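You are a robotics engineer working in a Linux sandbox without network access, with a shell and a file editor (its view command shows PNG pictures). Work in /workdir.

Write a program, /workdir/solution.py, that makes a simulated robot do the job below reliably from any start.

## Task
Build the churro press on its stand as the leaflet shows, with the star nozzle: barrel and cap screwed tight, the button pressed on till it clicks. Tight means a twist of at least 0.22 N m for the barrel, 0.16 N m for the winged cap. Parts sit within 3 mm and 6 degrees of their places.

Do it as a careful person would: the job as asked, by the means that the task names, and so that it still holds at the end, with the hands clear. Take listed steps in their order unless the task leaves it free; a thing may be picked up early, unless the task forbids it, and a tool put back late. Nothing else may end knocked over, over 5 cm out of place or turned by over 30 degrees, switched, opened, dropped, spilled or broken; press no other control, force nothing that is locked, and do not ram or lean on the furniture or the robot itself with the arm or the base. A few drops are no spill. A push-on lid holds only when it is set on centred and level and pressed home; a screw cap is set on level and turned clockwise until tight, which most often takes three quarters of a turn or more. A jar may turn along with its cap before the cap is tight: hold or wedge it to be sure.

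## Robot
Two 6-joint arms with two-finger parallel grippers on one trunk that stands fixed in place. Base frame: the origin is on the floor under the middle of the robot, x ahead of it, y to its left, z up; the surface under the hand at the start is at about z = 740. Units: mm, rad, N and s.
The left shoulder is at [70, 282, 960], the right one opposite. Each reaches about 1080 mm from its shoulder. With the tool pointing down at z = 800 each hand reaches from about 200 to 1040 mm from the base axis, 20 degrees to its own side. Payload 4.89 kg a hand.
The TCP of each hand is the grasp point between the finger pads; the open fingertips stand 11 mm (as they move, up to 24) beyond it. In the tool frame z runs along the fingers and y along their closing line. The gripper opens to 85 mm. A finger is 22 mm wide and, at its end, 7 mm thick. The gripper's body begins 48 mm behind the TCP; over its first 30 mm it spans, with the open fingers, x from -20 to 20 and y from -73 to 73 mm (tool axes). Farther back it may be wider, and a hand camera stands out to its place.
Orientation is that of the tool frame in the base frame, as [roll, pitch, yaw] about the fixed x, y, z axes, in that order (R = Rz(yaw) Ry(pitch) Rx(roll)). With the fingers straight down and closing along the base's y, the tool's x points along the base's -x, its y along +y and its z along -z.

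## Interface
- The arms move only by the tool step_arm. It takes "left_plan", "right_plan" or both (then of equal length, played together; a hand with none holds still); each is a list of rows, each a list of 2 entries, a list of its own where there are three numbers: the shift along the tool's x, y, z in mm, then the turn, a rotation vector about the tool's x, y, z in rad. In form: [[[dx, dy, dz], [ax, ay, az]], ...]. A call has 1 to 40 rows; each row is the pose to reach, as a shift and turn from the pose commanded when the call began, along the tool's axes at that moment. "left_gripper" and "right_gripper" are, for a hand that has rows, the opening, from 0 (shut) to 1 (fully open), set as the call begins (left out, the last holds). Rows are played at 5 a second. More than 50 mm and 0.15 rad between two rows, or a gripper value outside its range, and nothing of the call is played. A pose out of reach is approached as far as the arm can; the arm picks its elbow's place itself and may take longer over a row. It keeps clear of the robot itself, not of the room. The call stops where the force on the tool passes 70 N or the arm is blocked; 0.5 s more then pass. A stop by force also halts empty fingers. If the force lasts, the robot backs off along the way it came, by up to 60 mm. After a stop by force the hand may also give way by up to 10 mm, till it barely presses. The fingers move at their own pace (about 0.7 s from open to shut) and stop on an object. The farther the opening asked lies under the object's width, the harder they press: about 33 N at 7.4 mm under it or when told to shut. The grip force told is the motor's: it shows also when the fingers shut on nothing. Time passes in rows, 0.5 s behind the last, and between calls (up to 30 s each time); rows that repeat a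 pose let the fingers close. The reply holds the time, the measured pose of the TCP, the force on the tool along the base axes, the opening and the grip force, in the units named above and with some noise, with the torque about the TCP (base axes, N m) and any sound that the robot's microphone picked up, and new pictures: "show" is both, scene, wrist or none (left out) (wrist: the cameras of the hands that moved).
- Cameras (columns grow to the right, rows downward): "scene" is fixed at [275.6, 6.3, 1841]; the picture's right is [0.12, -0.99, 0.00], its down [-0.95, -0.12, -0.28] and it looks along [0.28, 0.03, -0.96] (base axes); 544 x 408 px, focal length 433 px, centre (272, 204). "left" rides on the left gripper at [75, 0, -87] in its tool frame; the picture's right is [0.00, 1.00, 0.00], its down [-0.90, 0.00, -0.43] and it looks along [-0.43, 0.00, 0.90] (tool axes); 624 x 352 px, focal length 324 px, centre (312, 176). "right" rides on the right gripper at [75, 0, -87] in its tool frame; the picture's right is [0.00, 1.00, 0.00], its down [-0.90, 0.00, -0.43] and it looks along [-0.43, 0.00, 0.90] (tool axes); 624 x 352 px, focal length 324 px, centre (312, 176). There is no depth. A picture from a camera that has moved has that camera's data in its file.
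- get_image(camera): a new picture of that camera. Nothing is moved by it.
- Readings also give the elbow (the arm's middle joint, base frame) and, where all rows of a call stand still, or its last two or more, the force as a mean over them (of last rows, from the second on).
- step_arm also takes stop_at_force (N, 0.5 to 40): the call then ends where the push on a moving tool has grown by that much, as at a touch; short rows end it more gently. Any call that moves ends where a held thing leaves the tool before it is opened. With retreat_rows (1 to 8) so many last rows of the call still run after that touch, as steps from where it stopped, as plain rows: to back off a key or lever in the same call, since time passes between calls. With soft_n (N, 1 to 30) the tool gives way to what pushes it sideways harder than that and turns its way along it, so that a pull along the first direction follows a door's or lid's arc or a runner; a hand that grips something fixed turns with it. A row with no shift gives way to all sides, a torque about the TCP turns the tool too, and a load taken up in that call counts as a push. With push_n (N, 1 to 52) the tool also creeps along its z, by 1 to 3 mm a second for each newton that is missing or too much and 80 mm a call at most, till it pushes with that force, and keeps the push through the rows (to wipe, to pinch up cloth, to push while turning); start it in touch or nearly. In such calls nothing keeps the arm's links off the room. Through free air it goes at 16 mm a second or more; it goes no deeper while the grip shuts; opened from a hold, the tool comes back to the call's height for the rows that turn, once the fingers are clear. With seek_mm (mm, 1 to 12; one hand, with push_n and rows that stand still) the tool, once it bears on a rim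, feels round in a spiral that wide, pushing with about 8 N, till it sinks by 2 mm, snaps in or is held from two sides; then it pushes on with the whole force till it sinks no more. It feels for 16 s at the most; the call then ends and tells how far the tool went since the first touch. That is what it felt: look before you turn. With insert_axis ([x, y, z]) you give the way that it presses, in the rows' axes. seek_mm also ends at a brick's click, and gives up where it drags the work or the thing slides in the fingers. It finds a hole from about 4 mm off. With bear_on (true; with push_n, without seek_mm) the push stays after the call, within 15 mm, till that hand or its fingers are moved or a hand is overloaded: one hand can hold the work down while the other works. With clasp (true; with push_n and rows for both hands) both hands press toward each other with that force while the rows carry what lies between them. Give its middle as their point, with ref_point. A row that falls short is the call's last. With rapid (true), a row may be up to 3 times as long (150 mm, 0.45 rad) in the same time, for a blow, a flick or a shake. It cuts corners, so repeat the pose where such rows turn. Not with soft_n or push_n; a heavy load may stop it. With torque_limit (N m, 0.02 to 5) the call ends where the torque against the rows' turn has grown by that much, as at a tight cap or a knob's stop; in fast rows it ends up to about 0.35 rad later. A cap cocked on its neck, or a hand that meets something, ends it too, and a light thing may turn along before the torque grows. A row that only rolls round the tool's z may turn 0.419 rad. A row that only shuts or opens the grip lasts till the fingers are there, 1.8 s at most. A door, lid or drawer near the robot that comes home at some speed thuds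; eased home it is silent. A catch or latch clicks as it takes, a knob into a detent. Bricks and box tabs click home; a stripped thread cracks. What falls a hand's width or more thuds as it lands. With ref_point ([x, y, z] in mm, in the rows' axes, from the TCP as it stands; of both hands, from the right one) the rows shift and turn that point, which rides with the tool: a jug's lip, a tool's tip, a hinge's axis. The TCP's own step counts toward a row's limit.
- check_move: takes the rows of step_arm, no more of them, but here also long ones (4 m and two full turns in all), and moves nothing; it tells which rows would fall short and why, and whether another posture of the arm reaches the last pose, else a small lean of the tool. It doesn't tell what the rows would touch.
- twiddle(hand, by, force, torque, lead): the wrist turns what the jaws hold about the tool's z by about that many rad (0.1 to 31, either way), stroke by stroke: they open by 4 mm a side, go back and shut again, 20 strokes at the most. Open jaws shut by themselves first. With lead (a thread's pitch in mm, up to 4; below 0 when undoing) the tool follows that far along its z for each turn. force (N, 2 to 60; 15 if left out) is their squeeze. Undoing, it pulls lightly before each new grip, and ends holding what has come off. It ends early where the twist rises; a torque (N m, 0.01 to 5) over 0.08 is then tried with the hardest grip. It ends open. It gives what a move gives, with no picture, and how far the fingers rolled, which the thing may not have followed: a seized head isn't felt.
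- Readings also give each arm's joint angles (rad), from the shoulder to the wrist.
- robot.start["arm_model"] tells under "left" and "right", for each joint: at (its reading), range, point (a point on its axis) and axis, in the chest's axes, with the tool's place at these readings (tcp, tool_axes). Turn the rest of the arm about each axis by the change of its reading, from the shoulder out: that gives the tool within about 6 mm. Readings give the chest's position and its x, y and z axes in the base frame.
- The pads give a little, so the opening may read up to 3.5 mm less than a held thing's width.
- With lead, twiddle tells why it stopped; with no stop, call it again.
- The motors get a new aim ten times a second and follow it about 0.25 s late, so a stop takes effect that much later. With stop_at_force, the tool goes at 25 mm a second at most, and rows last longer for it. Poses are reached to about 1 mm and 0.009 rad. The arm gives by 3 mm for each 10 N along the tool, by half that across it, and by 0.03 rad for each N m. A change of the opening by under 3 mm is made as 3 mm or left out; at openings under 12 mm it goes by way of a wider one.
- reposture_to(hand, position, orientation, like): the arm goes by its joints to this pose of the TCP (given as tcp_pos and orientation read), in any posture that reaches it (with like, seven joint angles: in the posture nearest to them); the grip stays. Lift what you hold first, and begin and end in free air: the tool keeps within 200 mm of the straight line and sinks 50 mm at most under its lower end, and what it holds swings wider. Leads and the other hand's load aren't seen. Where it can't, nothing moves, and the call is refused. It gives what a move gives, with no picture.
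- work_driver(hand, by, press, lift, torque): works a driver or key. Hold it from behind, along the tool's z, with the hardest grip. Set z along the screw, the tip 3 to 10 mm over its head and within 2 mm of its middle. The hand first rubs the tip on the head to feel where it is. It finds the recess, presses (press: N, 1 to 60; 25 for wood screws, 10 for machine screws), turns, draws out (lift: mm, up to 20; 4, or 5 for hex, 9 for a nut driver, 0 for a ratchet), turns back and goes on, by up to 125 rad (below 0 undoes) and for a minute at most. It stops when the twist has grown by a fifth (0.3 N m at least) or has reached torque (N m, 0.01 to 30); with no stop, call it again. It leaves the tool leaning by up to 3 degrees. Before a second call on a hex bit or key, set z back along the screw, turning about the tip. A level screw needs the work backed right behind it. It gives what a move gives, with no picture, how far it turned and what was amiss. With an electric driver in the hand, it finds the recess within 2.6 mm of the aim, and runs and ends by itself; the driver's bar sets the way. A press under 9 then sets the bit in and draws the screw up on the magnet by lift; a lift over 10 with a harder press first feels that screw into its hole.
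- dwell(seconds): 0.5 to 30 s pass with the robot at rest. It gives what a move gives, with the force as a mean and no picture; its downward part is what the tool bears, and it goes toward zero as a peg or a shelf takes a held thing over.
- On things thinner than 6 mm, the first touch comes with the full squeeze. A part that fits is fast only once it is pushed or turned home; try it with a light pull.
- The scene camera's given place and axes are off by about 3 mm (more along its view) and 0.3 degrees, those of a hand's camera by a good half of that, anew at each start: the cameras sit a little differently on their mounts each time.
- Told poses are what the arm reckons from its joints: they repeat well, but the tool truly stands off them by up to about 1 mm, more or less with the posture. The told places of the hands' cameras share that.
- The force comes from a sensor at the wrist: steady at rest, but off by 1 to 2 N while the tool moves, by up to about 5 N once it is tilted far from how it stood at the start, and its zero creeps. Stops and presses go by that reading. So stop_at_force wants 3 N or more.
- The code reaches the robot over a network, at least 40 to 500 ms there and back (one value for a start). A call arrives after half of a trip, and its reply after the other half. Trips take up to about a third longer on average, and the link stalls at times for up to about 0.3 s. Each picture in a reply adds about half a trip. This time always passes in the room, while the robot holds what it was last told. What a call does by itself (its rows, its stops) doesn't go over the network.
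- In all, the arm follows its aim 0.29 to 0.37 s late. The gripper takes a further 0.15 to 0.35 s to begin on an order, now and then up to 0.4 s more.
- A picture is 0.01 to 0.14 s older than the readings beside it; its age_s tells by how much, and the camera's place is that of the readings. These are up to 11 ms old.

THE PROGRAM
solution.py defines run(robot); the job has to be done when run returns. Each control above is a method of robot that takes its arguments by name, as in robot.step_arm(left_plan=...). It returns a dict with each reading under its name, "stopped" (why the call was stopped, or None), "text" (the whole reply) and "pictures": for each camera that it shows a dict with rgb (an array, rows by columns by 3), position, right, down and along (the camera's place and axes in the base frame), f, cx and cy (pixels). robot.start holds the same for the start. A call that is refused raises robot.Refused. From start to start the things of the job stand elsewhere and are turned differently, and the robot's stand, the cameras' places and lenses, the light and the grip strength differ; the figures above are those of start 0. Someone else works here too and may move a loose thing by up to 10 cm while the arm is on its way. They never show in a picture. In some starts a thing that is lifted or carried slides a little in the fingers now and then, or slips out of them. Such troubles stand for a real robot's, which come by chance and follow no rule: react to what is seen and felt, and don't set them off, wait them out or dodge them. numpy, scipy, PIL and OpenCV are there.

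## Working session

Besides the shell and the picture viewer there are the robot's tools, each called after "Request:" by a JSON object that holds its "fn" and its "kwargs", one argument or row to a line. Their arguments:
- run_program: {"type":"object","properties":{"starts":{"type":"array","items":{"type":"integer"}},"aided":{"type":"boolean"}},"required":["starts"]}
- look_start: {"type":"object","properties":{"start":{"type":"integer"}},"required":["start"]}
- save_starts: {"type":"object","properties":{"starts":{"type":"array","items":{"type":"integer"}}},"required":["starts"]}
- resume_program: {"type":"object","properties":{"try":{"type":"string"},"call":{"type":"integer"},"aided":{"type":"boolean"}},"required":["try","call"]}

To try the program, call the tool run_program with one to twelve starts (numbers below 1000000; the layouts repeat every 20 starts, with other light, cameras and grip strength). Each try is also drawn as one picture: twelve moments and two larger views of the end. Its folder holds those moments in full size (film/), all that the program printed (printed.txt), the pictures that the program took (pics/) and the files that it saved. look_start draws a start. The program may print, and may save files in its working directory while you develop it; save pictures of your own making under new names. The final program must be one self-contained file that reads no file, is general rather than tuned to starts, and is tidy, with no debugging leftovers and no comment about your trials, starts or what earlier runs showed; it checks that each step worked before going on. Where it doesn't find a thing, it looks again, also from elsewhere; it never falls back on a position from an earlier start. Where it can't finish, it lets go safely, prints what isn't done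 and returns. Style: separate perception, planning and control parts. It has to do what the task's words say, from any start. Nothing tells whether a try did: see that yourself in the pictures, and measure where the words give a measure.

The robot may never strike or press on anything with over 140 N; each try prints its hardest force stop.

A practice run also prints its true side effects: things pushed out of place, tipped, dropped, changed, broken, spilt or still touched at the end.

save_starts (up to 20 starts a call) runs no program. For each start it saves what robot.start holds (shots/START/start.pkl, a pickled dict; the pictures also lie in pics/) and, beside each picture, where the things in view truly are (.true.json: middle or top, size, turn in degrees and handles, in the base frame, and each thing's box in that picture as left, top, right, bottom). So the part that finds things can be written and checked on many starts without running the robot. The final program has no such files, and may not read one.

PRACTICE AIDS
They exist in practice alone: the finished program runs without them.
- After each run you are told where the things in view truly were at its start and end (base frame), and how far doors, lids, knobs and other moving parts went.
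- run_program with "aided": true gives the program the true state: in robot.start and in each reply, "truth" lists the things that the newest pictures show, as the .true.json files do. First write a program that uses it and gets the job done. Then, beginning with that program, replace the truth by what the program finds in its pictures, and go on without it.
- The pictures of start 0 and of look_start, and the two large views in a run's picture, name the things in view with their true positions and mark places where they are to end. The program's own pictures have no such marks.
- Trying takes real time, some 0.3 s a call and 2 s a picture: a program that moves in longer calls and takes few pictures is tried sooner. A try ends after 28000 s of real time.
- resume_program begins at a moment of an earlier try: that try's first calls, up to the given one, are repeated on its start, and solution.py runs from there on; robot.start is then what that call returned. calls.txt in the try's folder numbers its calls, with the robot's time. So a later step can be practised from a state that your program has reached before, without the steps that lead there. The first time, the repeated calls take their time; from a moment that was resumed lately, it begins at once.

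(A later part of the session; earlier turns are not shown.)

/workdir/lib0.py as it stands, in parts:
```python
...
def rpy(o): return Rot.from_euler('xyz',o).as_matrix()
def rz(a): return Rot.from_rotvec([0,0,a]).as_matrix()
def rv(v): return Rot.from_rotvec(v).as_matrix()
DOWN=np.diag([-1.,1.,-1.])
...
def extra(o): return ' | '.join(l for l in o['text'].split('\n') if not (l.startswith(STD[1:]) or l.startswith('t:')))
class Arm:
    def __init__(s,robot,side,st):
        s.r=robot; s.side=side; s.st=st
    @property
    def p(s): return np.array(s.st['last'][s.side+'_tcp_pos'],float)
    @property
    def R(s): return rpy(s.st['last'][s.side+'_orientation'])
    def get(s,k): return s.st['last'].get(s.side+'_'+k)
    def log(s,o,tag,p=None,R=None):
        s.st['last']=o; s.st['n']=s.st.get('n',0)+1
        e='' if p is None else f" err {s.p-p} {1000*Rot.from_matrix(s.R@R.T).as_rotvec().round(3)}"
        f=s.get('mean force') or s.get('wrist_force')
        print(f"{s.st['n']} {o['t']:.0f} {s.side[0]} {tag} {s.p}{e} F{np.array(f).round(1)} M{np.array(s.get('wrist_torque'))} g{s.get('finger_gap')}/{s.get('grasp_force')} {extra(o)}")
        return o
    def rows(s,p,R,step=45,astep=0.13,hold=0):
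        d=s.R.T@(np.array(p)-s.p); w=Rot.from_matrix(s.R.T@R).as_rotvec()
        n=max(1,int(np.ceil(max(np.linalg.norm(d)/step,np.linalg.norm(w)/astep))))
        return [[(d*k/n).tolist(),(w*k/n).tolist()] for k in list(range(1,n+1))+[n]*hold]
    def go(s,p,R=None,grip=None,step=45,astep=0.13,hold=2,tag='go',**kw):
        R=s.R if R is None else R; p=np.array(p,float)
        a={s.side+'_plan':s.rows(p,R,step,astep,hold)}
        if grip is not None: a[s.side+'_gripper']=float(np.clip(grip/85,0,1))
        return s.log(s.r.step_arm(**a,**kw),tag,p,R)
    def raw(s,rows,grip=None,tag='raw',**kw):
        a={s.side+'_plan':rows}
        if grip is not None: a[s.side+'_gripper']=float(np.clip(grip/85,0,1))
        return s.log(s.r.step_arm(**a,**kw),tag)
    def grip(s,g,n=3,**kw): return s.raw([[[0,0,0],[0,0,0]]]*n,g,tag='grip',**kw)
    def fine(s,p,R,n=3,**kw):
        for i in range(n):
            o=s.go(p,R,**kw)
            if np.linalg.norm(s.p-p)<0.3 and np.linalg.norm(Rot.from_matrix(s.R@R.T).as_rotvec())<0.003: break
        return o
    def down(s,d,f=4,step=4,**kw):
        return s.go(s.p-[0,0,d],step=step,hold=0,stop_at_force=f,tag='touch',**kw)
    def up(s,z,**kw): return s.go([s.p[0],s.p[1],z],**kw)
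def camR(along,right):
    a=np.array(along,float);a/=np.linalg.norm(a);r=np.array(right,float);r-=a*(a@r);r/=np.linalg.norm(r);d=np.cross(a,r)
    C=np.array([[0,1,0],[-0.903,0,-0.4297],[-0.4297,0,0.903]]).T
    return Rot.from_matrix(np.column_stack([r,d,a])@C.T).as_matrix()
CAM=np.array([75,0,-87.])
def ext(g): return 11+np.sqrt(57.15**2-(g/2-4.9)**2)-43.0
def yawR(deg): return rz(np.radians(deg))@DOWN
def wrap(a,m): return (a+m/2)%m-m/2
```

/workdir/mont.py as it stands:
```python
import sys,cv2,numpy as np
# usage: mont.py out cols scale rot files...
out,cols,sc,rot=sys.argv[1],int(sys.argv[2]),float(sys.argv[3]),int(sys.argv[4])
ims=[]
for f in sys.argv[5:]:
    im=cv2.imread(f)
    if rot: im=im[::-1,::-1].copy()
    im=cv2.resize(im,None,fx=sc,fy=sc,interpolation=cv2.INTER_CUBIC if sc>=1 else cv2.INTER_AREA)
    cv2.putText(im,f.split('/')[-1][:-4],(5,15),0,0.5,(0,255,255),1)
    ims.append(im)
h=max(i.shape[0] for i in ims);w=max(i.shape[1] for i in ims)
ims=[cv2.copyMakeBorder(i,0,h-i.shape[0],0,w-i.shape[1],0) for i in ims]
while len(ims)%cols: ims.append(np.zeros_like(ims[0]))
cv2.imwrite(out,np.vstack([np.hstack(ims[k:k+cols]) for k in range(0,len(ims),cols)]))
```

```bash
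cd /workdir; cat runs/005_start2/printed.txt | cut -c1-100
```

```text
init 6 2 2.5 [-0.3  0.4  0.2] [-1. -0.  0.] 
out 100 0.3 5 0 4.6 [-0.48 -0.36  0.42] [ 2. -3. -0.] 
bck 100 0.3 5 0 6.7 [-0.4 -0.2  0.2] [ 0. -0. -2.] 
out 100 0.3 5 0 8.8 [ 0.05 -0.35  0.22] [-1. -2. -5.] 
bck 100 0.3 5 0 10.9 [-0.2  0.3 -0.1] [ 2. -2.  0.] 
out 100 0.3 5 0 13.0 [-0.06  0.17  0.07] [2. 2. 1.] 
bck 100 0.3 5 0 15.1 [ 0.2 -0.1  0.3] [ 1. -2. -2.] 
out 100 0.3 5 3 17.8 [-0.29  0.29  0.29] [ 2. -3.  4.] 
bck 100 0.3 5 3 20.4 [-0.2  0.5  0.3] [-1. -3. -2.] 
out 100 0.3 5 3 23.1 [ 0.13 -0.11  0.44] [1. 4. 1.] 
bck 100 0.3 5 3 25.8 [-0.1 -0.3  0.5] [0. 0. 2.] 
out 100 0.3 5 3 28.5 [ 0.17  0.15 -0.04] [ 0. -2. -1.] 
bck 100 0.3 5 3 31.2 [0.5 0.4 0.5] [-2. -0.  2.] 
out 20 0.05 1 0 32.5 [ 0.31 -0.18  0.06] [-0. -0. -3.] 
bck 20 0.05 1 0 33.8 [0.6 0.5 0.4] [-2. -0.  2.] 
out 20 0.05 1 0 35.0 [ 0.35 -0.2   0.25] [ 0.  0. -1.] 
bck 20 0.05 1 0 36.3 [0.3 0.3 0. ] [-1. -2.  2.] 
out 20 0.05 1 0 37.6 [0.35 0.26 0.14] [ 2. -2. -3.] 
bck 20 0.05 1 0 38.9 [0.2 0.4 0.1] [-1. -0.  2.] 
out 20 0.05 1 3 40.8 [0.62 0.01 0.02] [-1. -3.  5.] 
bck 20 0.05 1 3 42.7 [0.4 0.5 0. ] [ 2. -2. -1.] 
out 20 0.05 1 3 44.6 [0.58 0.03 0.35] [4. 1. 1.] 
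bck 20 0.05 1 3 46.5 [0.4 0.1 0.5] [ 0. -2.  1.] 
out 20 0.05 1 3 48.4 [-0.08  0.06  0.23] [ 2. -3.  3.] 
bck 20 0.05 1 3 50.2 [0.  0.6 0.6] [ 1. -2. -2.] 
out 3 0.02 1 2 51.9 [0.41 0.25 0.08] [ 3. -1. -2.] 
bck 3 0.02 1 2 53.6 [ 0.2  0.2 -0.3] [-2. -2. -1.] 
out 3 0.02 1 2 55.3 [0.73 0.31 0.72] [-1.  4. -1.] 
bck 3 0.02 1 2 57.0 [ 0.1  0.  -0.2] [-2. -2.  1.] 
out 3 0.02 1 2 58.6 [ 0.69 -0.03 -0.13] [4. 2. 2.] 
bck 3 0.02 1 2 60.3 [ 0.1 -0.3 -0.1] [ 4. -4. -2.] 
out 3 0.0 1 2 62.0 [0.02 0.05 0.58] [ 6. -4. -2.] 
bck 3 0.0 1 2 63.7 [ 0.3 -0.4 -0.4] [ 4. -4. -2.] 
out 3 0.0 1 2 65.4 [-0.23 -0.31  0.33] [ 4. -4. -2.] 
bck 3 0.0 1 2 67.1 [ 0.3 -0.5 -0.3] [ 6. -4. -2.] 
out 3 0.0 1 2 68.8 [ 0.15  0.01 -0.08] [ 4. -4. -2.] 
bck 3 0.0 1 2 70.5 [ 0.3 -0.4  0. ] [ 4. -4. -2.] 
out 10 0.0 10 2 74.0 [ 0.15 -0.24  0.27] [ 6. -4. -2.] 
bck 10 0.0 10 2 77.5 [-0.3 -0.4  0. ] [ 4. -4. -2.] 
out 10 0.0 10 2 80.9 [ 0.44 -0.08  0.3 ] [ 4. -4. -2.] 
bck 10 0.0 10 2 84.4 [ 0.5 -0.6  0.6] [ 6. -4. -2.] 
out 10 0.0 10 2 87.9 [-0.01 -0.2  -0.15] [ 6. -4. -2.] 
bck 10 0.0 10 2 91.4 [ 0.7  0.1 -0.3] [ 4. -4. -2.] 
rot 1 1 2 93.1 [ 0.7  0.1 -0.3] [ 3. -4. -2.] 
rot 2 1 2 94.8 [ 0.7  0.1 -0.3] [-0. -4. -2.] 
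rot 3 1 2 96.5 [ 0.7  0.1 -0.3] [-5. -4. -2.] 
rot 4 1 2 98.1 [ 0.8  0.  -0.3] [ 2.  3. -2.] 
rot 5 1 2 99.8 [ 0.8  0.  -0.3] [-1.  3. -2.] 
rot 6 1 2 101.5 [ 0.8  0.  -0.3] [-4.  3. -2.] 
rot 7 1 2 103.2 [ 0.8 -0.1 -0.3] [ 2.  2. -2.] 
rotz 1 1 2 104.9 [ 0.8 -0.1 -0.3] [ 2.  2. -5.] 
rotz 2 1 2 106.6 [ 0.8 -0.1 -0.2] [2. 2. 1.] 
rotz 3 1 2 108.3 [ 0.8 -0.1 -0.2] [ 2.  2. -2.] 
rotz 4 1 2 109.9 [ 0.8 -0.1 -0.2] [ 2.  2. -5.] 
rotz 5 1 2 111.6 [ 0.8 -0.1 -0.2] [2. 2. 1.] 
rotz 6 1 2 113.3 [ 0.8 -0.1 -0.2] [ 2.  2. -2.] 
rotz 7 1 2 115.0 [ 0.8 -0.1 -0.2] [ 2.  2. -5.] 
```

```bash
cd /workdir; python3 - <<'E'
s=open('lib0.py').read()
a=s.index('class Arm'); b=s.index('def camR')
s=s[:a]+'''class Arm:
    def __init__(s,robot,side,st):
        s.r=robot; s.side=side; s.st=st; s.sync()
    def sync(s): s.cp,s.cR=s.p,s.R
    @property
    def p(s): return np.array(s.st['last'][s.side+'_tcp_pos'],float)
    @property
    def R(s): return rpy(s.st['last'][s.side+'_orientation'])
    def get(s,k): return s.st['last'].get(s.side+'_'+k)
    def log(s,o,tag,p=None,R=None):
        s.st['last']=o; s.st['n']=s.st.get('n',0)+1
        e='' if p is None else f" e{(s.p-p).round(1)}"
        f=s.get('mean force') or s.get('wrist_force')
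        x=extra(o).replace('the force on the tool changed by as much as was asked','F').replace("; the commanded pose now lies on the row's line, as far along as the tool got",'')
        yaw=np.degrees(np.arctan2(-s.R[1,0],-s.R[0,0]))
        if tag: print(f"{s.st['n']} {s.side[0]} {tag} {s.p} y{yaw:.0f}{e} F{np.array(f).round(1)} Mz{s.get('wrist_torque')[2]} g{s.get('finger_gap')}/{s.get('grasp_force')} {x}")
        return o
    def rows(s,p,R,step=45,astep=0.13,hold=0):
        d=s.cR.T@(np.array(p)-s.cp); w=Rot.from_matrix(s.cR.T@R).as_rotvec()
        n=max(1,int(np.ceil(max(np.linalg.norm(d)/step,np.linalg.norm(w)/astep))))
        return [[(d*k/n).tolist(),(w*k/n).tolist()] for k in list(range(1,n+1))+[n]*hold]
    def go(s,p,R=None,grip=None,step=45,astep=0.13,hold=0,tag='',**kw):
        R=s.cR if R is None else R; p=np.array(p,float)
        a={s.side+'_plan':s.rows(p,R,step,astep,hold)}
        if grip is not None: a[s.side+'_gripper']=float(np.clip(grip/85,0,1))
        o=s.r.step_arm(**a,**kw); s.log(o,tag or ('stop' if o['stopped'] else ''),p,R)
        if o['stopped'] or 'push_n' in kw: s.sync()
        else:
            s.cp=s.p+np.clip(p-s.p,-0.6,0.6); s.cR=rv(np.clip(Rot.from_matrix(R@s.R.T).as_rotvec(),-.005,.005))@s.R
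        return o
    def raw(s,rows,grip=None,tag='raw',**kw):
        a={s.side+'_plan':rows}
        if grip is not None: a[s.side+'_gripper']=float(np.clip(grip/85,0,1))
        return s.log(s.r.step_arm(**a,**kw),tag)
    def grip(s,g,n=3,**kw): return s.raw([[[0,0,0],[0,0,0]]]*n,g,tag='grip',**kw)
    def push(s,f,n=5,**kw):
        o=s.raw([[[0,0,0],[0,0,0]]]*n,tag='push',push_n=f,**kw); s.sync(); return o
    def fine(s,p,R=None,n=2,**kw):
        R=s.cR if R is None else R
        for i in range(n):
            o=s.go(p,R,**kw)
            if np.abs(s.p-p).max()<0.6: break
        return o
    def down(s,d,f=4,step=2,**kw):
        return s.go(s.cp-[0,0,d],step=step,hold=0,stop_at_force=f,tag='touch',**kw)
    def up(s,z,**kw): return s.go([s.cp[0],s.cp[1],z],**kw)
    def over(s,xy,z,R,safe=990,**kw):
        if s.cp[2]<safe-1: s.up(safe)
        s.go([xy[0],xy[1],safe],R,**kw); return s.fine([xy[0],xy[1],z],R)
    def tw(s,**kw):
        o=s.log(s.r.twiddle(hand=s.side,**kw),'twiddle'); s.sync(); return o
def truth(robot,names=None):
    o=robot.get_image(camera='scene')
    T={t['name']:t for t in o['truth']}
    if names: show(o,names)
    return T
def show(o,names):
    for t in o['truth']:
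        if any(n in t['name'] for n in names): print('   ',t['name'],t['centre'],t['yaw'],t['tilt'],t['foot_top_z'],{k:v for k,v in t.items() if k not in('name','centre','yaw','tilt','foot_top_z','size')})
'''+s[b:]
s=s.replace("**2)-43.0","**2)-43.5")
open('lib0.py','w').write(s)
E
cat > explore.py <<'E'

def run(robot):
    st={'last':robot.start}
    T={t['name']:t for t in robot.start['truth']}
    L=Arm(robot,'left',st)
    S=np.array(T['churro press stand']['centre']); sy=wrap(T['churro press stand']['yaw']+90,60)
    c=T['nozzle ring']['centre']; y=wrap(T['nozzle ring']['yaw']+90,60)
    L.over(c,754+ext(56),yawR(y),grip=72); L.grip(0,5,show='wrist')
    L.over(S,770+14+ext(56),yawR(sy),safe=850); L.go(L.cp,hold=2,show='wrist',tag='above')
    o=L.down(20,show='wrist'); L.grip(75); o=L.up(850,show='wrist'); show(o,['ring','stand'])
    c=T['star nozzle']['centre']
    L.over(c,745+ext(46),yawR(0),safe=850,grip=62); L.grip(0,5,show='wrist')
    L.over(S,784+10+ext(46),yawR(0),safe=850); L.go(L.cp,hold=2,show='wrist',tag='above')
    o=L.down(20,show='wrist'); L.grip(60); o=L.up(850,show='wrist'); show(o,['ring','stand','star'])
    c=T['white seal']['centre']; y=wrap(T['seal rest']['yaw']+90,180)
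    L.over(c,754+ext(46),yawR(y),safe=850,grip=56); L.grip(44,5,show='wrist'); 
    o=L.up(800,show='wrist',tag='lift'); show(o,['seal'])
    L.over(S,784+10+ext(46),yawR(0),safe=850); L.go(L.cp,hold=2,show='wrist',tag='above')
    o=L.down(20,show='wrist'); L.grip(60); o=L.up(850,show='wrist',tag='up'); show(o,['ring','stand','star','seal'])
E
cat lib0.py explore.py > solution.py
```

```text
(no output)
```

Request:
{"fn": "run_program", "kwargs": {
  "starts": [2],
  "aided": true
}}

```text
start 2: the program ran to its end; ended at 66 s after 31 calls; force stops 0; side effects: none; picture: runs/006_start2/film.png
truly, at the start (base frame, mm): churro press stand middle [491.0, 169.0, 753.0], turned -101.0 degrees; nozzle ring middle [727.0, 77.0, 754.0], turned 65.0 degrees; star nozzle middle [662.0, 215.0, 745.0], turned -18.0 degrees; white seal middle [588.0, 453.0, 754.0], turned -119.0 degrees; plunger middle [752.0, -66.0, 837.0], turned 3.0 degrees; wooden handle middle [584.0, -237.0, 748.0], turned -32.0 degrees; barrel middle [450.0, -74.0, 764.0], turned 121.0 degrees; winged cap middle [647.0, -50.0, 749.0], turned -49.0 degrees; black button middle [475.0, -222.0, 748.0], turned 176.0 degrees; round nozzle middle [670.0, 310.0, 745.0], turned -90.0 degrees; seal rest middle [588.0, 453.0, 746.0], turned -119.0 degrees; square nozzle middle [750.0, 355.0, 745.0], turned -90.0 degrees; leaflet middle [950.0, 331.0, 873.0], turned -88.0 degrees
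truly, at the end (base frame, mm): churro press stand middle [491.0, 169.0, 753.0], turned -101.0 degrees; nozzle ring middle [651.0, 80.0, 754.0], turned 76.0 degrees; star nozzle middle [492.0, 169.0, 761.0], turned -15.0 degrees; white seal middle [587.0, 453.0, 754.0], turned -119.0 degrees; plunger middle [752.0, -66.0, 837.0], turned 3.0 degrees; wooden handle middle [584.0, -237.0, 748.0], turned -32.0 degrees; barrel middle [450.0, -74.0, 764.0], turned 121.0 degrees; winged cap middle [647.0, -50.0, 749.0], turned -49.0 degrees; black button middle [475.0, -222.0, 748.0], turned 176.0 degrees; round nozzle middle [670.0, 310.0, 745.0], turned -90.0 degrees; seal rest middle [588.0, 453.0, 746.0], turned -119.0 degrees; square nozzle middle [750.0, 355.0, 745.0], turned -90.0 degrees
3 l grip [727.2  76.9 773.8] y-25 F[ 0.3 -0.1  0.1] Mz0.01 g0.0/29.7 
7 l above [491.  168.8 804. ] y-11 e[ 0.  -0.2  0.2] F[ 0.1 -0.1  0.2] Mz0.02 g0.0/29.6 
8 l touch [490.9 168.7 784.3] y-11 e[-0.1 -0.3  0.5] F[ 0.  -0.1  0.6] Mz0.03 g0.0/29.8 
9 l grip [490.9 169.  784.2] y-11 F[ 0.  -0.   0.5] Mz0.01 g75.2/0.1 
    churro press stand [491.0, 169.0, 753.0] -101.0 0 [740.0, 766.0] {}
    nozzle ring [651.0, 80.0, 754.0] 76.0 0 [740.0, 768.0] {}
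13 l grip [661.8 215.3 767. ] y0 F[-0.2  0.1  0. ] Mz0.01 g45.1/36.7 
17 l above [491. 169. 816.] y0 e[0.  0.  0.3] F[-0.   0.   0.4] Mz0.02 g45.1/36.1 
18 l touch [490.8 169.  795.3] y0 e[-0.2  0.  -0.4] F[0.  0.1 0.2] Mz0.03 g45.1/35.2 
19 l grip [490.8 169.  795.4] y0 F[0.  0.1 0.2] Mz0.03 g60.0/0.1 
    churro press stand [491.0, 169.0, 753.0] -101.0 0 [740.0, 766.0] {}
    nozzle ring [651.0, 80.0, 754.0] 76.0 0 [740.0, 768.0] {}
    star nozzle [492.0, 169.0, 761.0] -15.0 0 [756.0, 766.0] {}
23 l grip [588.1 453.  775.8] y-29 F[0.2 0.6 0.6] Mz0.01 g44.5/1.0 
24 l lift [587.8 453.1 800.5] y-29 e[-0.2  0.1  0.5] F[-0.2  0.1 -0.1] Mz-0.02 g44.0/0.0 
    white seal [587.0, 453.0, 754.0] -119.0 0 [752.0, 757.0] {}
    seal rest [588.0, 453.0, 746.0] -119.0 0 [740.0, 752.0] {}
28 l above [490.7 169.  815.6] y-0 e[-0.3  0.  -0.1] F[ 0.3  0.1 -0.1] Mz0.02 g44.0/0.1 
29 l touch [491.4 168.6 795.7] y-0 e[ 0.4 -0.4 -0. ] F[0.3 0.5 0.4] Mz0.03 g44.0/0.0 
30 l grip [491.4 168.6 795.8] y-0 F[0.2 0.2 0.2] Mz0.02 g60.0/0.0 
31 l up [491.2 168.7 850.6] y-0 e[ 0.2 -0.3  0.6] F[ 0.2  0.2 -0.2] Mz-0.02 g60.0/0.0 
    churro press stand [491.0, 169.0, 753.0] -101.0 0 [740.0, 766.0] {}
    nozzle ring [651.0, 80.0, 754.0] 76.0 0 [740.0, 768.0] {}
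    star nozzle [492.0, 169.0, 761.0] -15.0 0 [756.0, 766.0] {}
    white seal [587.0, 453.0, 754.0] -119.0 0 [752.0, 757.0] {}
    seal rest [588.0, 453.0, 746.0] -119.0 0 [740.0, 752.0] {}
```

```bash
cd /workdir; cat >> lib0.py <<'E'
def see(A,name):
    o=A.r.get_image(camera=A.side)
    for t in o['truth']:
        if t['name']==name: return t
    return truth(A.r)[name]
def approach(A,name,z,safe=990):
    t=truth(A.r).get(name) or A.st['T'][name]
    for i in range(3):
        c=t['centre']; A.over(c,z,A.cR,safe=safe); t=see(A,name)
        if np.hypot(c[0]-t['centre'][0],c[1]-t['centre'][1])<3: break
    return t
E
cat > explore.py <<'E'

def run(robot):
    T={t['name']:t for t in robot.start['truth']}
    st={'last':robot.start,'T':T}
    L=Arm(robot,'left',st)
    S=np.array(T['churro press stand']['centre']); sy=wrap(T['churro press stand']['yaw']+90,60)
    t=approach(L,'nozzle ring',850); c=t['centre']; y=wrap(t['yaw']+90,60)
    L.over(c,754+ext(56),yawR(y),grip=72,safe=850); L.grip(0,5,show='wrist')
    L.over(S,770+14+ext(56),yawR(sy),safe=850); L.go(L.cp,hold=2,show='wrist',tag='above')
    o=L.down(20,show='wrist'); L.grip(75); o=L.up(850,show='wrist'); show(o,['ring','stand'])
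    c=approach(L,'star nozzle',850,850)['centre']
    L.over(c,745+ext(46),yawR(0),safe=850,grip=62); L.grip(0,5,show='wrist')
    L.over(S,784+10+ext(46),yawR(0),safe=850); L.go(L.cp,hold=2,show='wrist',tag='above')
    o=L.down(20,show='wrist'); L.grip(60); o=L.up(850,show='wrist',tag='up'); show(o,['ring','stand','star'])
    t=approach(L,'white seal',850,850); c=t['centre']; y=wrap(t['yaw']+90,180)
    L.over(c,753+ext(46),yawR(y),safe=850,grip=56)
    for g in [42,39,36]: L.grip(g,5,show='wrist')
    o=L.up(800,show='wrist',tag='lift'); show(o,['seal'])
    L.over(S,784+10+ext(46),yawR(0),safe=850); L.go(L.cp,hold=2,show='wrist',tag='above')
    o=L.down(20,show='wrist'); L.grip(60); o=L.up(850,show='wrist',tag='up'); show(o,['ring','stand','star','seal'])
E
cat lib0.py explore.py > solution.py
```

```text
(no output)
```

Request:
{"fn": "run_program", "kwargs": {
  "starts": [2],
  "aided": true
}}

```text
start 2: the program ran to its end; ended at 88 s after 46 calls; force stops 0; side effects: none; picture: runs/007_start2/film.png
truly, at the start (base frame, mm): churro press stand middle [491.0, 169.0, 753.0], turned -101.0 degrees; nozzle ring middle [727.0, 77.0, 754.0], turned 65.0 degrees; star nozzle middle [662.0, 215.0, 745.0], turned -18.0 degrees; white seal middle [588.0, 453.0, 754.0], turned -119.0 degrees; plunger middle [752.0, -66.0, 837.0], turned 3.0 degrees; wooden handle middle [584.0, -237.0, 748.0], turned -32.0 degrees; barrel middle [450.0, -74.0, 764.0], turned 121.0 degrees; winged cap middle [647.0, -50.0, 749.0], turned -49.0 degrees; black button middle [475.0, -222.0, 748.0], turned 176.0 degrees; round nozzle middle [670.0, 310.0, 745.0], turned -90.0 degrees; seal rest middle [588.0, 453.0, 746.0], turned -119.0 degrees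; square nozzle middle [750.0, 355.0, 745.0], turned -90.0 degrees; leaflet middle [950.0, 331.0, 873.0], turned -88.0 degrees
truly, at the end (base frame, mm): churro press stand middle [491.0, 169.0, 753.0], turned -101.0 degrees; nozzle ring middle [491.0, 169.0, 770.0], turned 79.0 degrees; star nozzle middle [491.0, 169.0, 765.0], turned -42.0 degrees; white seal middle [588.0, 454.0, 754.0], turned -119.0 degrees; plunger middle [752.0, -66.0, 837.0], turned 3.0 degrees; wooden handle middle [584.0, -237.0, 748.0], turned -32.0 degrees; barrel middle [450.0, -74.0, 764.0], turned 121.0 degrees; winged cap middle [647.0, -50.0, 749.0], turned -49.0 degrees; black button middle [475.0, -222.0, 748.0], turned 176.0 degrees; round nozzle middle [670.0, 310.0, 745.0], turned -90.0 degrees; seal rest middle [588.0, 453.0, 746.0], turned -119.0 degrees; square nozzle middle [750.0, 355.0, 745.0], turned -90.0 degrees
5 l grip [727.   76.8 774. ] y-25 F[0.3 0.1 0.6] Mz0.01 g56.0/36.2 
9 l above [491.1 168.9 804. ] y-11 e[ 0.1 -0.1  0.2] F[-0.3  0.2  0.1] Mz0.01 g56.0/37.2 
10 l touch [491.2 168.8 789.8] y-11 e[ 0.2 -0.2  6. ] F[0.3 0.4 0. ] Mz0.02 g56.0/36.7 stopped in row 10 (left hand): F
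11 l grip [491.2 168.8 789.8] y-11 F[0.  0.4 0.1] Mz0.01 g75.2/0.1 
    churro press stand [491.0, 169.0, 753.0] -101.0 0 [740.0, 766.0] {}
    nozzle ring [491.0, 169.0, 770.0] 79.0 0 [756.0, 784.0] {}
18 l grip [662.  215.6 767.5] y0 F[-0.2 -0.1  0.5] Mz0.0 g45.1/36.1 
20 l stop [489.9 169.  849.8] y0 e[-1.1  0.  -0.2] F[ 0.1  0.  -0.5] Mz0.01 g33.9/1.0 stopped in row 4 (left hand): the held thing left the tool; the commanded pose is now the measured one
22 l above [491.4 168.6 815.7] y-0 e[ 0.4 -0.4 -0. ] F[0.3 0.6 0.2] Mz0.0 g0.0/27.6 
23 l touch [491.1 168.7 795.9] y-0 e[ 0.1 -0.3  0.2] F[0.5 0.1 0.3] Mz0.03 g0.0/27.1 
24 l grip [491.5 168.9 798.5] y-0 F[-1.1  0.3  4. ] Mz0.0 g59.5/1.0 
25 l up [491.1 168.8 849.8] y-0 e[ 0.1 -0.2 -0.2] F[ 0.4 -0.1 -0.2] Mz0.0 g60.5/0.0 
    churro press stand [491.0, 169.0, 753.0] -101.0 0 [740.0, 766.0] {}
    nozzle ring [491.0, 169.0, 770.0] 79.0 0 [756.0, 784.0] {}
    star nozzle [491.0, 169.0, 765.0] -42.0 0 [760.0, 770.0] {}
30 l grip [588.1 453.2 774.6] y-29 F[-0.   0.3  0. ] Mz0.02 g43.2/1.1 
31 l grip [588.  453.2 774.6] y-29 F[-0.   0.3  0.1] Mz0.02 g38.4/0.9 
32 l grip [588.1 453.2 774.6] y-29 F[-0.   0.3  0.1] Mz0.01 g36.0/0.9 
33 l lift [588.  453.2 799.6] y-29 e[ 0.   0.2 -0.4] F[-0.1  0.2 -0.2] Mz-0.01 g34.7/0.0 
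    white seal [588.0, 453.0, 756.0] -119.0 17 [747.0, 766.0] {}
    seal rest [588.0, 453.0, 746.0] -119.0 0 [740.0, 752.0] {}
37 l above [490.7 169.6 815.4] y0 e[-0.3  0.6 -0.3] F[0.4 0.2 0.6] Mz0.02 g34.7/0.0 
38 l touch [491.1 169.5 807.4] y0 e[ 0.1  0.5 11.7] F[0.2 0.1 1. ] Mz0.02 g34.7/0.1 stopped in row 7 (left hand): F
39 l grip [491.1 169.5 807.4] y0 F[0.2 0.2 0.5] Mz0.02 g60.0/0.1 
40 l up [491.  168.5 850.2] y0 e[-0.1 -1.   0.2] F[-0.1  0.2 -0.9] Mz-0.01 g60.0/0.1 
    churro press stand [491.0, 169.0, 753.0] -101.0 0 [740.0, 766.0] {}
    nozzle ring [491.0, 169.0, 770.0] 79.0 0 [756.0, 784.0] {}
    star nozzle [491.0, 169.0, 765.0] -42.0 0 [760.0, 770.0] {}
    white seal [588.0, 454.0, 754.0] -119.0 0 [752.0, 757.0] {}
    seal rest [588.0, 453.0, 746.0] -119.0 0 [740.0, 752.0] {}
```

```bash
cd /workdir; P=runs/007_start2/pics; F=$(ls $P/*_left.png | grep -v 000_); echo $F | wc -w; python3 mont.py tmp/a.png 4 0.75 1 $F
```

```text
18
```

View /workdir/tmp/a.png

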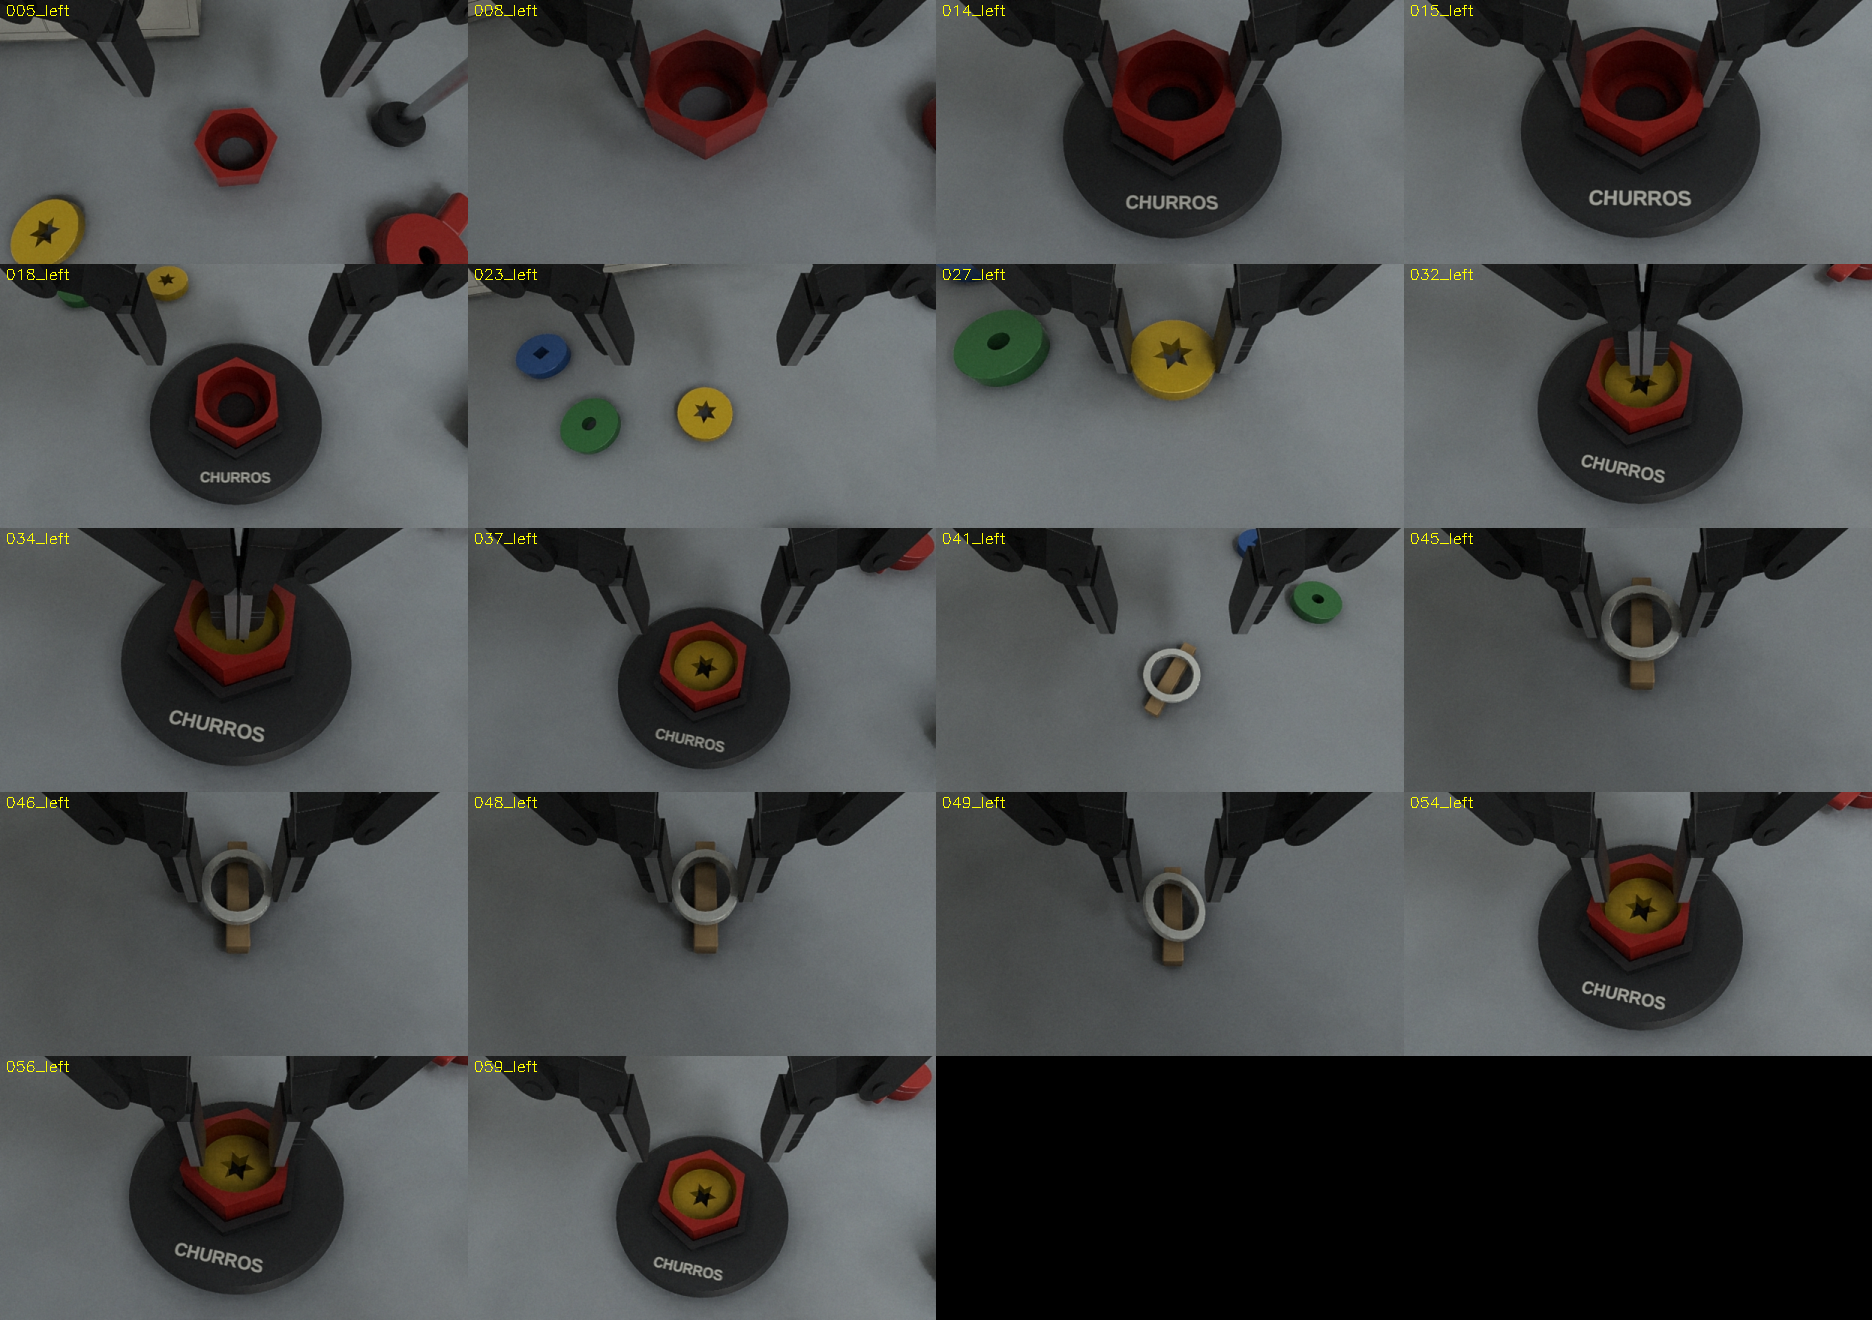

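```bash
cd /workdir; sed -n 26,34p runs/007_start2/calls.txt; cat > explore.py <<'E'

def run(robot):
    T=truth(robot)
    st={'last':robot.start,'T':T}
    L=Arm(robot,'left',st)
    S=np.array([491,169,753.])
    T['white seal']={'centre':[588,453,754]}
    t=approach(L,'white seal',850,850); c=np.array(t['centre']); y=wrap(t['yaw']+90,180)
    R=yawR(y); off=18.3
    L.over(c+R[:,1]*off,790,R,safe=850,grip=16); L.go([*L.cp[:2],753.5+ext(10)],show='wrist',tag='at')
    L.grip(0,5,show='wrist')
    o=L.up(800,show='wrist',tag='lift',step=10); show(o,['seal'])
    R=yawR(0)
    L.over(S+R[:,1]*off,784+10+ext(10),R,safe=850); o=L.go(L.cp,hold=2,show='wrist',tag='above'); show(o,['seal'])
    o=L.down(20,show='wrist');show(o,['seal']); o=L.grip(16,show='wrist'); o=L.up(850,show='wrist',tag='up'); show(o,['ring','stand','star','seal'])
E
cat lib0.py explore.py > solution.py
```

```text
26 46.8 s step_arm
27 50.1 s step_arm
28 53.6 s step_arm
29 55.7 s step_arm
30 56.4 s get_image
31 59.1 s step_arm
32 60.5 s step_arm
33 60.9 s get_image
34 63.0 s step_arm
```

Request:
{"fn": "resume_program", "kwargs": {
  "try": "007_start2",
  "call": 29,
  "aided": true
}}

```text
start 2: the program ran to its end; ended at 90 s after 20 calls; force stops 0; side effects: none; picture: runs/008_start2/film.png
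truly, at the start (base frame, mm): churro press stand middle [491.0, 169.0, 753.0], turned -101.0 degrees; nozzle ring middle [727.0, 77.0, 754.0], turned 65.0 degrees; star nozzle middle [662.0, 215.0, 745.0], turned -18.0 degrees; white seal middle [588.0, 453.0, 754.0], turned -119.0 degrees; plunger middle [752.0, -66.0, 837.0], turned 3.0 degrees; wooden handle middle [584.0, -237.0, 748.0], turned -32.0 degrees; barrel middle [450.0, -74.0, 764.0], turned 121.0 degrees; winged cap middle [647.0, -50.0, 749.0], turned -49.0 degrees; black button middle [475.0, -222.0, 748.0], turned 176.0 degrees; round nozzle middle [670.0, 310.0, 745.0], turned -90.0 degrees; seal rest middle [588.0, 453.0, 746.0], turned -119.0 degrees; square nozzle middle [750.0, 355.0, 745.0], turned -90.0 degrees; leaflet middle [950.0, 331.0, 873.0], turned -88.0 degrees
truly, at the end (base frame, mm): churro press stand middle [491.0, 169.0, 753.0], turned -101.0 degrees; nozzle ring middle [491.0, 170.0, 770.0], turned 79.0 degrees; star nozzle middle [491.0, 170.0, 765.0], turned -43.0 degrees; white seal middle [491.0, 170.0, 772.0], turned -89.0 degrees; plunger middle [752.0, -66.0, 837.0], turned 3.0 degrees; wooden handle middle [584.0, -237.0, 748.0], turned -32.0 degrees; barrel middle [450.0, -74.0, 764.0], turned 121.0 degrees; winged cap middle [647.0, -50.0, 749.0], turned -49.0 degrees; black button middle [475.0, -222.0, 748.0], turned 176.0 degrees; round nozzle middle [670.0, 310.0, 745.0], turned -90.0 degrees; seal rest middle [589.0, 453.0, 746.0], turned -119.0 degrees; square nozzle middle [750.0, 355.0, 745.0], turned -90.0 degrees
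7 l at [597.3 469.3 777.7] y-29 e[ 0.4  0.3 -0.4] F[0.1 0.5 0.1] Mz0.03 g16.0/0.0 
8 l grip [597.2 469.4 777.7] y-29 F[-0.1  0.4  0.2] Mz0.02 g8.8/37.0 
9 l lift [597.  469.  800.2] y-29 e[ 0.1 -0.   0.2] F[ 0.2  0.  -0.3] Mz-0.02 g8.8/36.8 
    white seal [588.0, 453.0, 777.0] -118.0 1 [774.0, 780.0] {}
    seal rest [589.0, 453.0, 746.0] -119.0 0 [740.0, 752.0] {}
14 l above [490.9 187.4 818.2] y-0 e[-0.1  0.1 -0.4] F[0.2 0.2 0.1] Mz0.03 g8.8/36.6 
    white seal [491.0, 169.0, 795.0] -89.0 1 [792.0, 798.0] {}
    seal rest [589.0, 453.0, 746.0] -119.0 0 [740.0, 752.0] {}
15 l touch [491.  187.3 808.5] y-0 e[0.  0.  9.9] F[0.4 0.1 0.5] Mz0.02 g8.8/36.9 stopped in row 7 (left hand): F
    white seal [491.0, 169.0, 785.0] -89.0 1 [782.0, 789.0] {}
    seal rest [589.0, 453.0, 746.0] -119.0 0 [740.0, 752.0] {}
16 l grip [491.  187.4 808.5] y-0 F[0.2 0.  0.5] Mz0.02 g16.0/0.0 
17 l up [490.7 187.6 850.1] y-0 e[-0.3  0.3  0.1] F[ 0.3 -0.1 -0.6] Mz-0.01 g16.0/0.0 
    churro press stand [491.0, 169.0, 753.0] -101.0 0 [740.0, 766.0] {}
    nozzle ring [491.0, 170.0, 770.0] 79.0 0 [756.0, 784.0] {}
    star nozzle [491.0, 170.0, 765.0] -43.0 0 [760.0, 770.0] {}
    white seal [491.0, 170.0, 772.0] -89.0 0 [770.0, 775.0] {}
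    seal rest [589.0, 453.0, 746.0] -119.0 0 [740.0, 752.0] {}
```

```bash
cd /workdir; cat > last.sh <<'E'
#!/bin/bash
# montage of the last run's pictures: last.sh cam cols scale
D=$(ls -d runs/* | tail -1); F=$(ls $D/pics/*_$1.png | grep -v /000_); echo $D $(echo $F | wc -w); python3 mont.py tmp/a.png $2 $3 1 $F
E
chmod +x last.sh; ./last.sh left 4 0.75
```

```text
runs/008_start2 9
```

View /workdir/tmp/a.png

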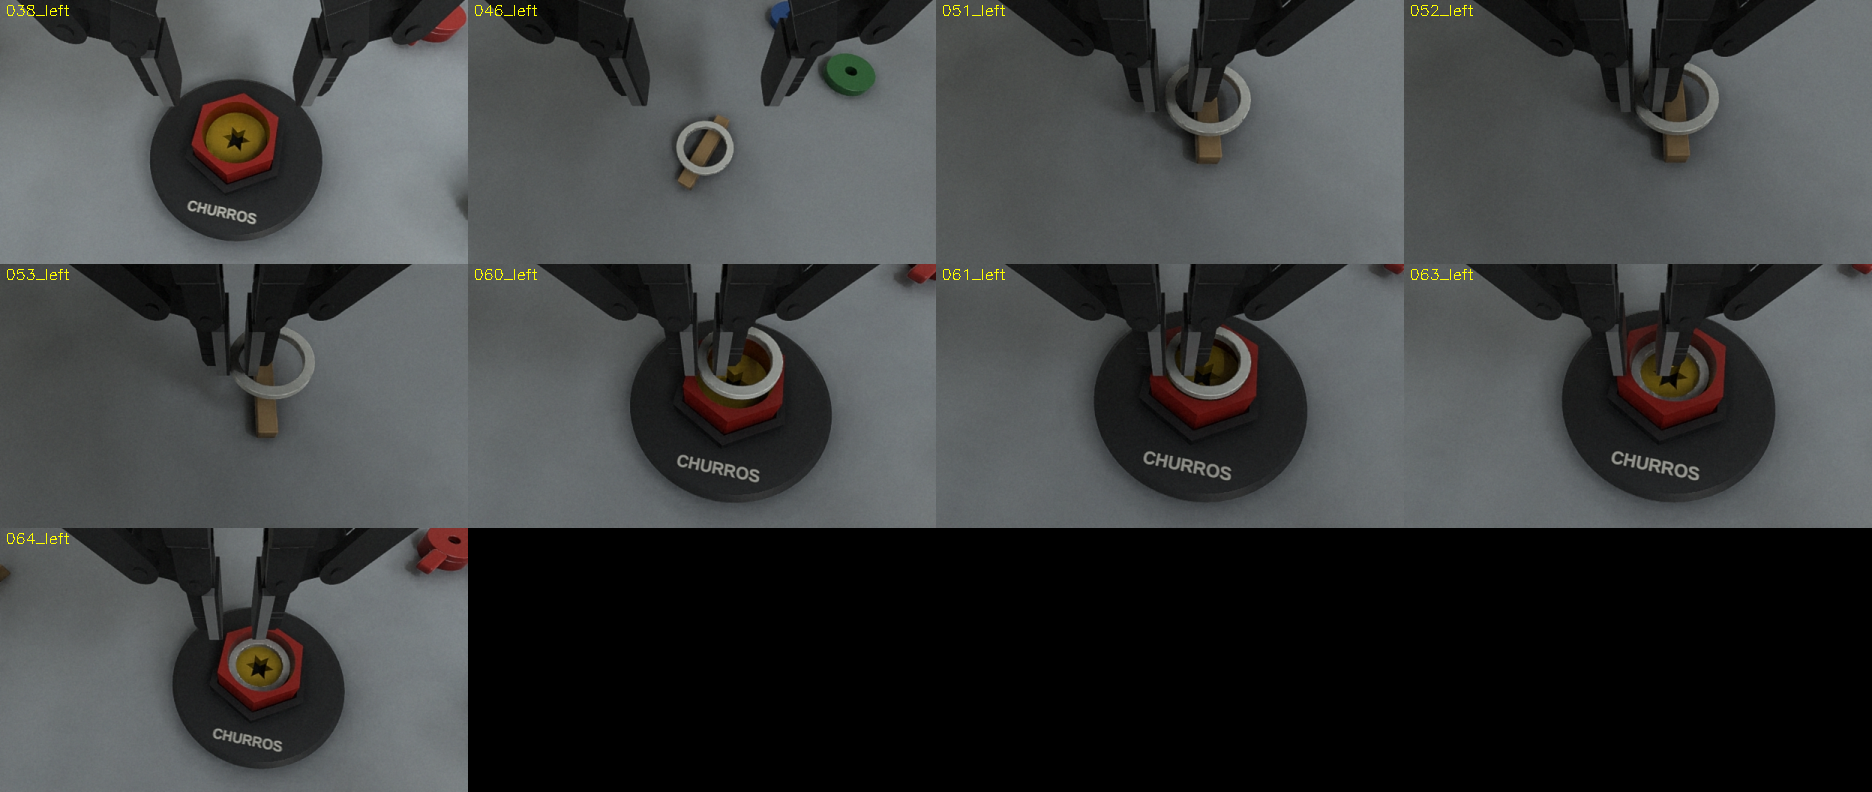

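```bash
cd /workdir; cat > explore.py <<'E'
def ry(deg): return rv([0,np.radians(deg),0])
def run(robot):
    T=truth(robot)
    st={'last':robot.start,'T':T}
    L=Arm(robot,'left',st); A=Arm(robot,'right',st)
    S=np.array([491,169.5,753.])
    L.up(1000); L.go([400,520,1000])
    t=approach(A,'barrel',900); c=np.array(t['centre']); c[2]=763.5; a=rz(np.radians(t['yaw']))[:,0]
    R=rz(np.radians(t['yaw']))@ry(45)@DOWN
    p=c+a*20-R[:,2]*8
    A.go(p+[0,0,100],R); A.fine(p,R,tag='at'); A.grip(0,5,show='both')
    o=A.up(900,show='wrist',tag='lift'); show(o,['barrel'])
    R2=rz(np.radians(25))@ry(-45)@DOWN
    P=np.array([430,-80,740+85.])
    p=P-R2[:,2]*8
    o=A.go(p+[0,0,50],R2,show='both',tag='turned'); show(o,['barrel'])
    A.go(p+[0,0,8]); o=A.down(16,show='wrist'); show(o,['barrel'])
    A.grip(85,5); o=A.go(A.cp-R2[:,2]*80,show='wrist');show(o,['barrel'])
    A.go([*P[:2],960],yawR(0)); t=see(A,'barrel'); c=t['centre']
    A.fine([c[0],c[1],870-35+ext(47)],tag='at'); A.grip(0,5,show='wrist')
    A.up(920); A.over(S,A.cp[2]-10,yawR(0),safe=920); o=A.go(A.cp,hold=2,tag='above',show='both'); show(o,['barrel'])
    o=A.down(30,show='wrist'); show(o,['barrel'])
    o=A.push(10,seek_mm=4,show='wrist'); show(o,['barrel','stand','ring'])
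    for i in range(3):
        o=A.tw(by=3.0,force=30,torque=0.3,lead=3); truth(robot,['barrel','stand','ring','seal'])
E
cat lib0.py explore.py > solution.py; tail -1 runs/008_start2/calls.txt
```

```text
49 89.3 s step_arm
```

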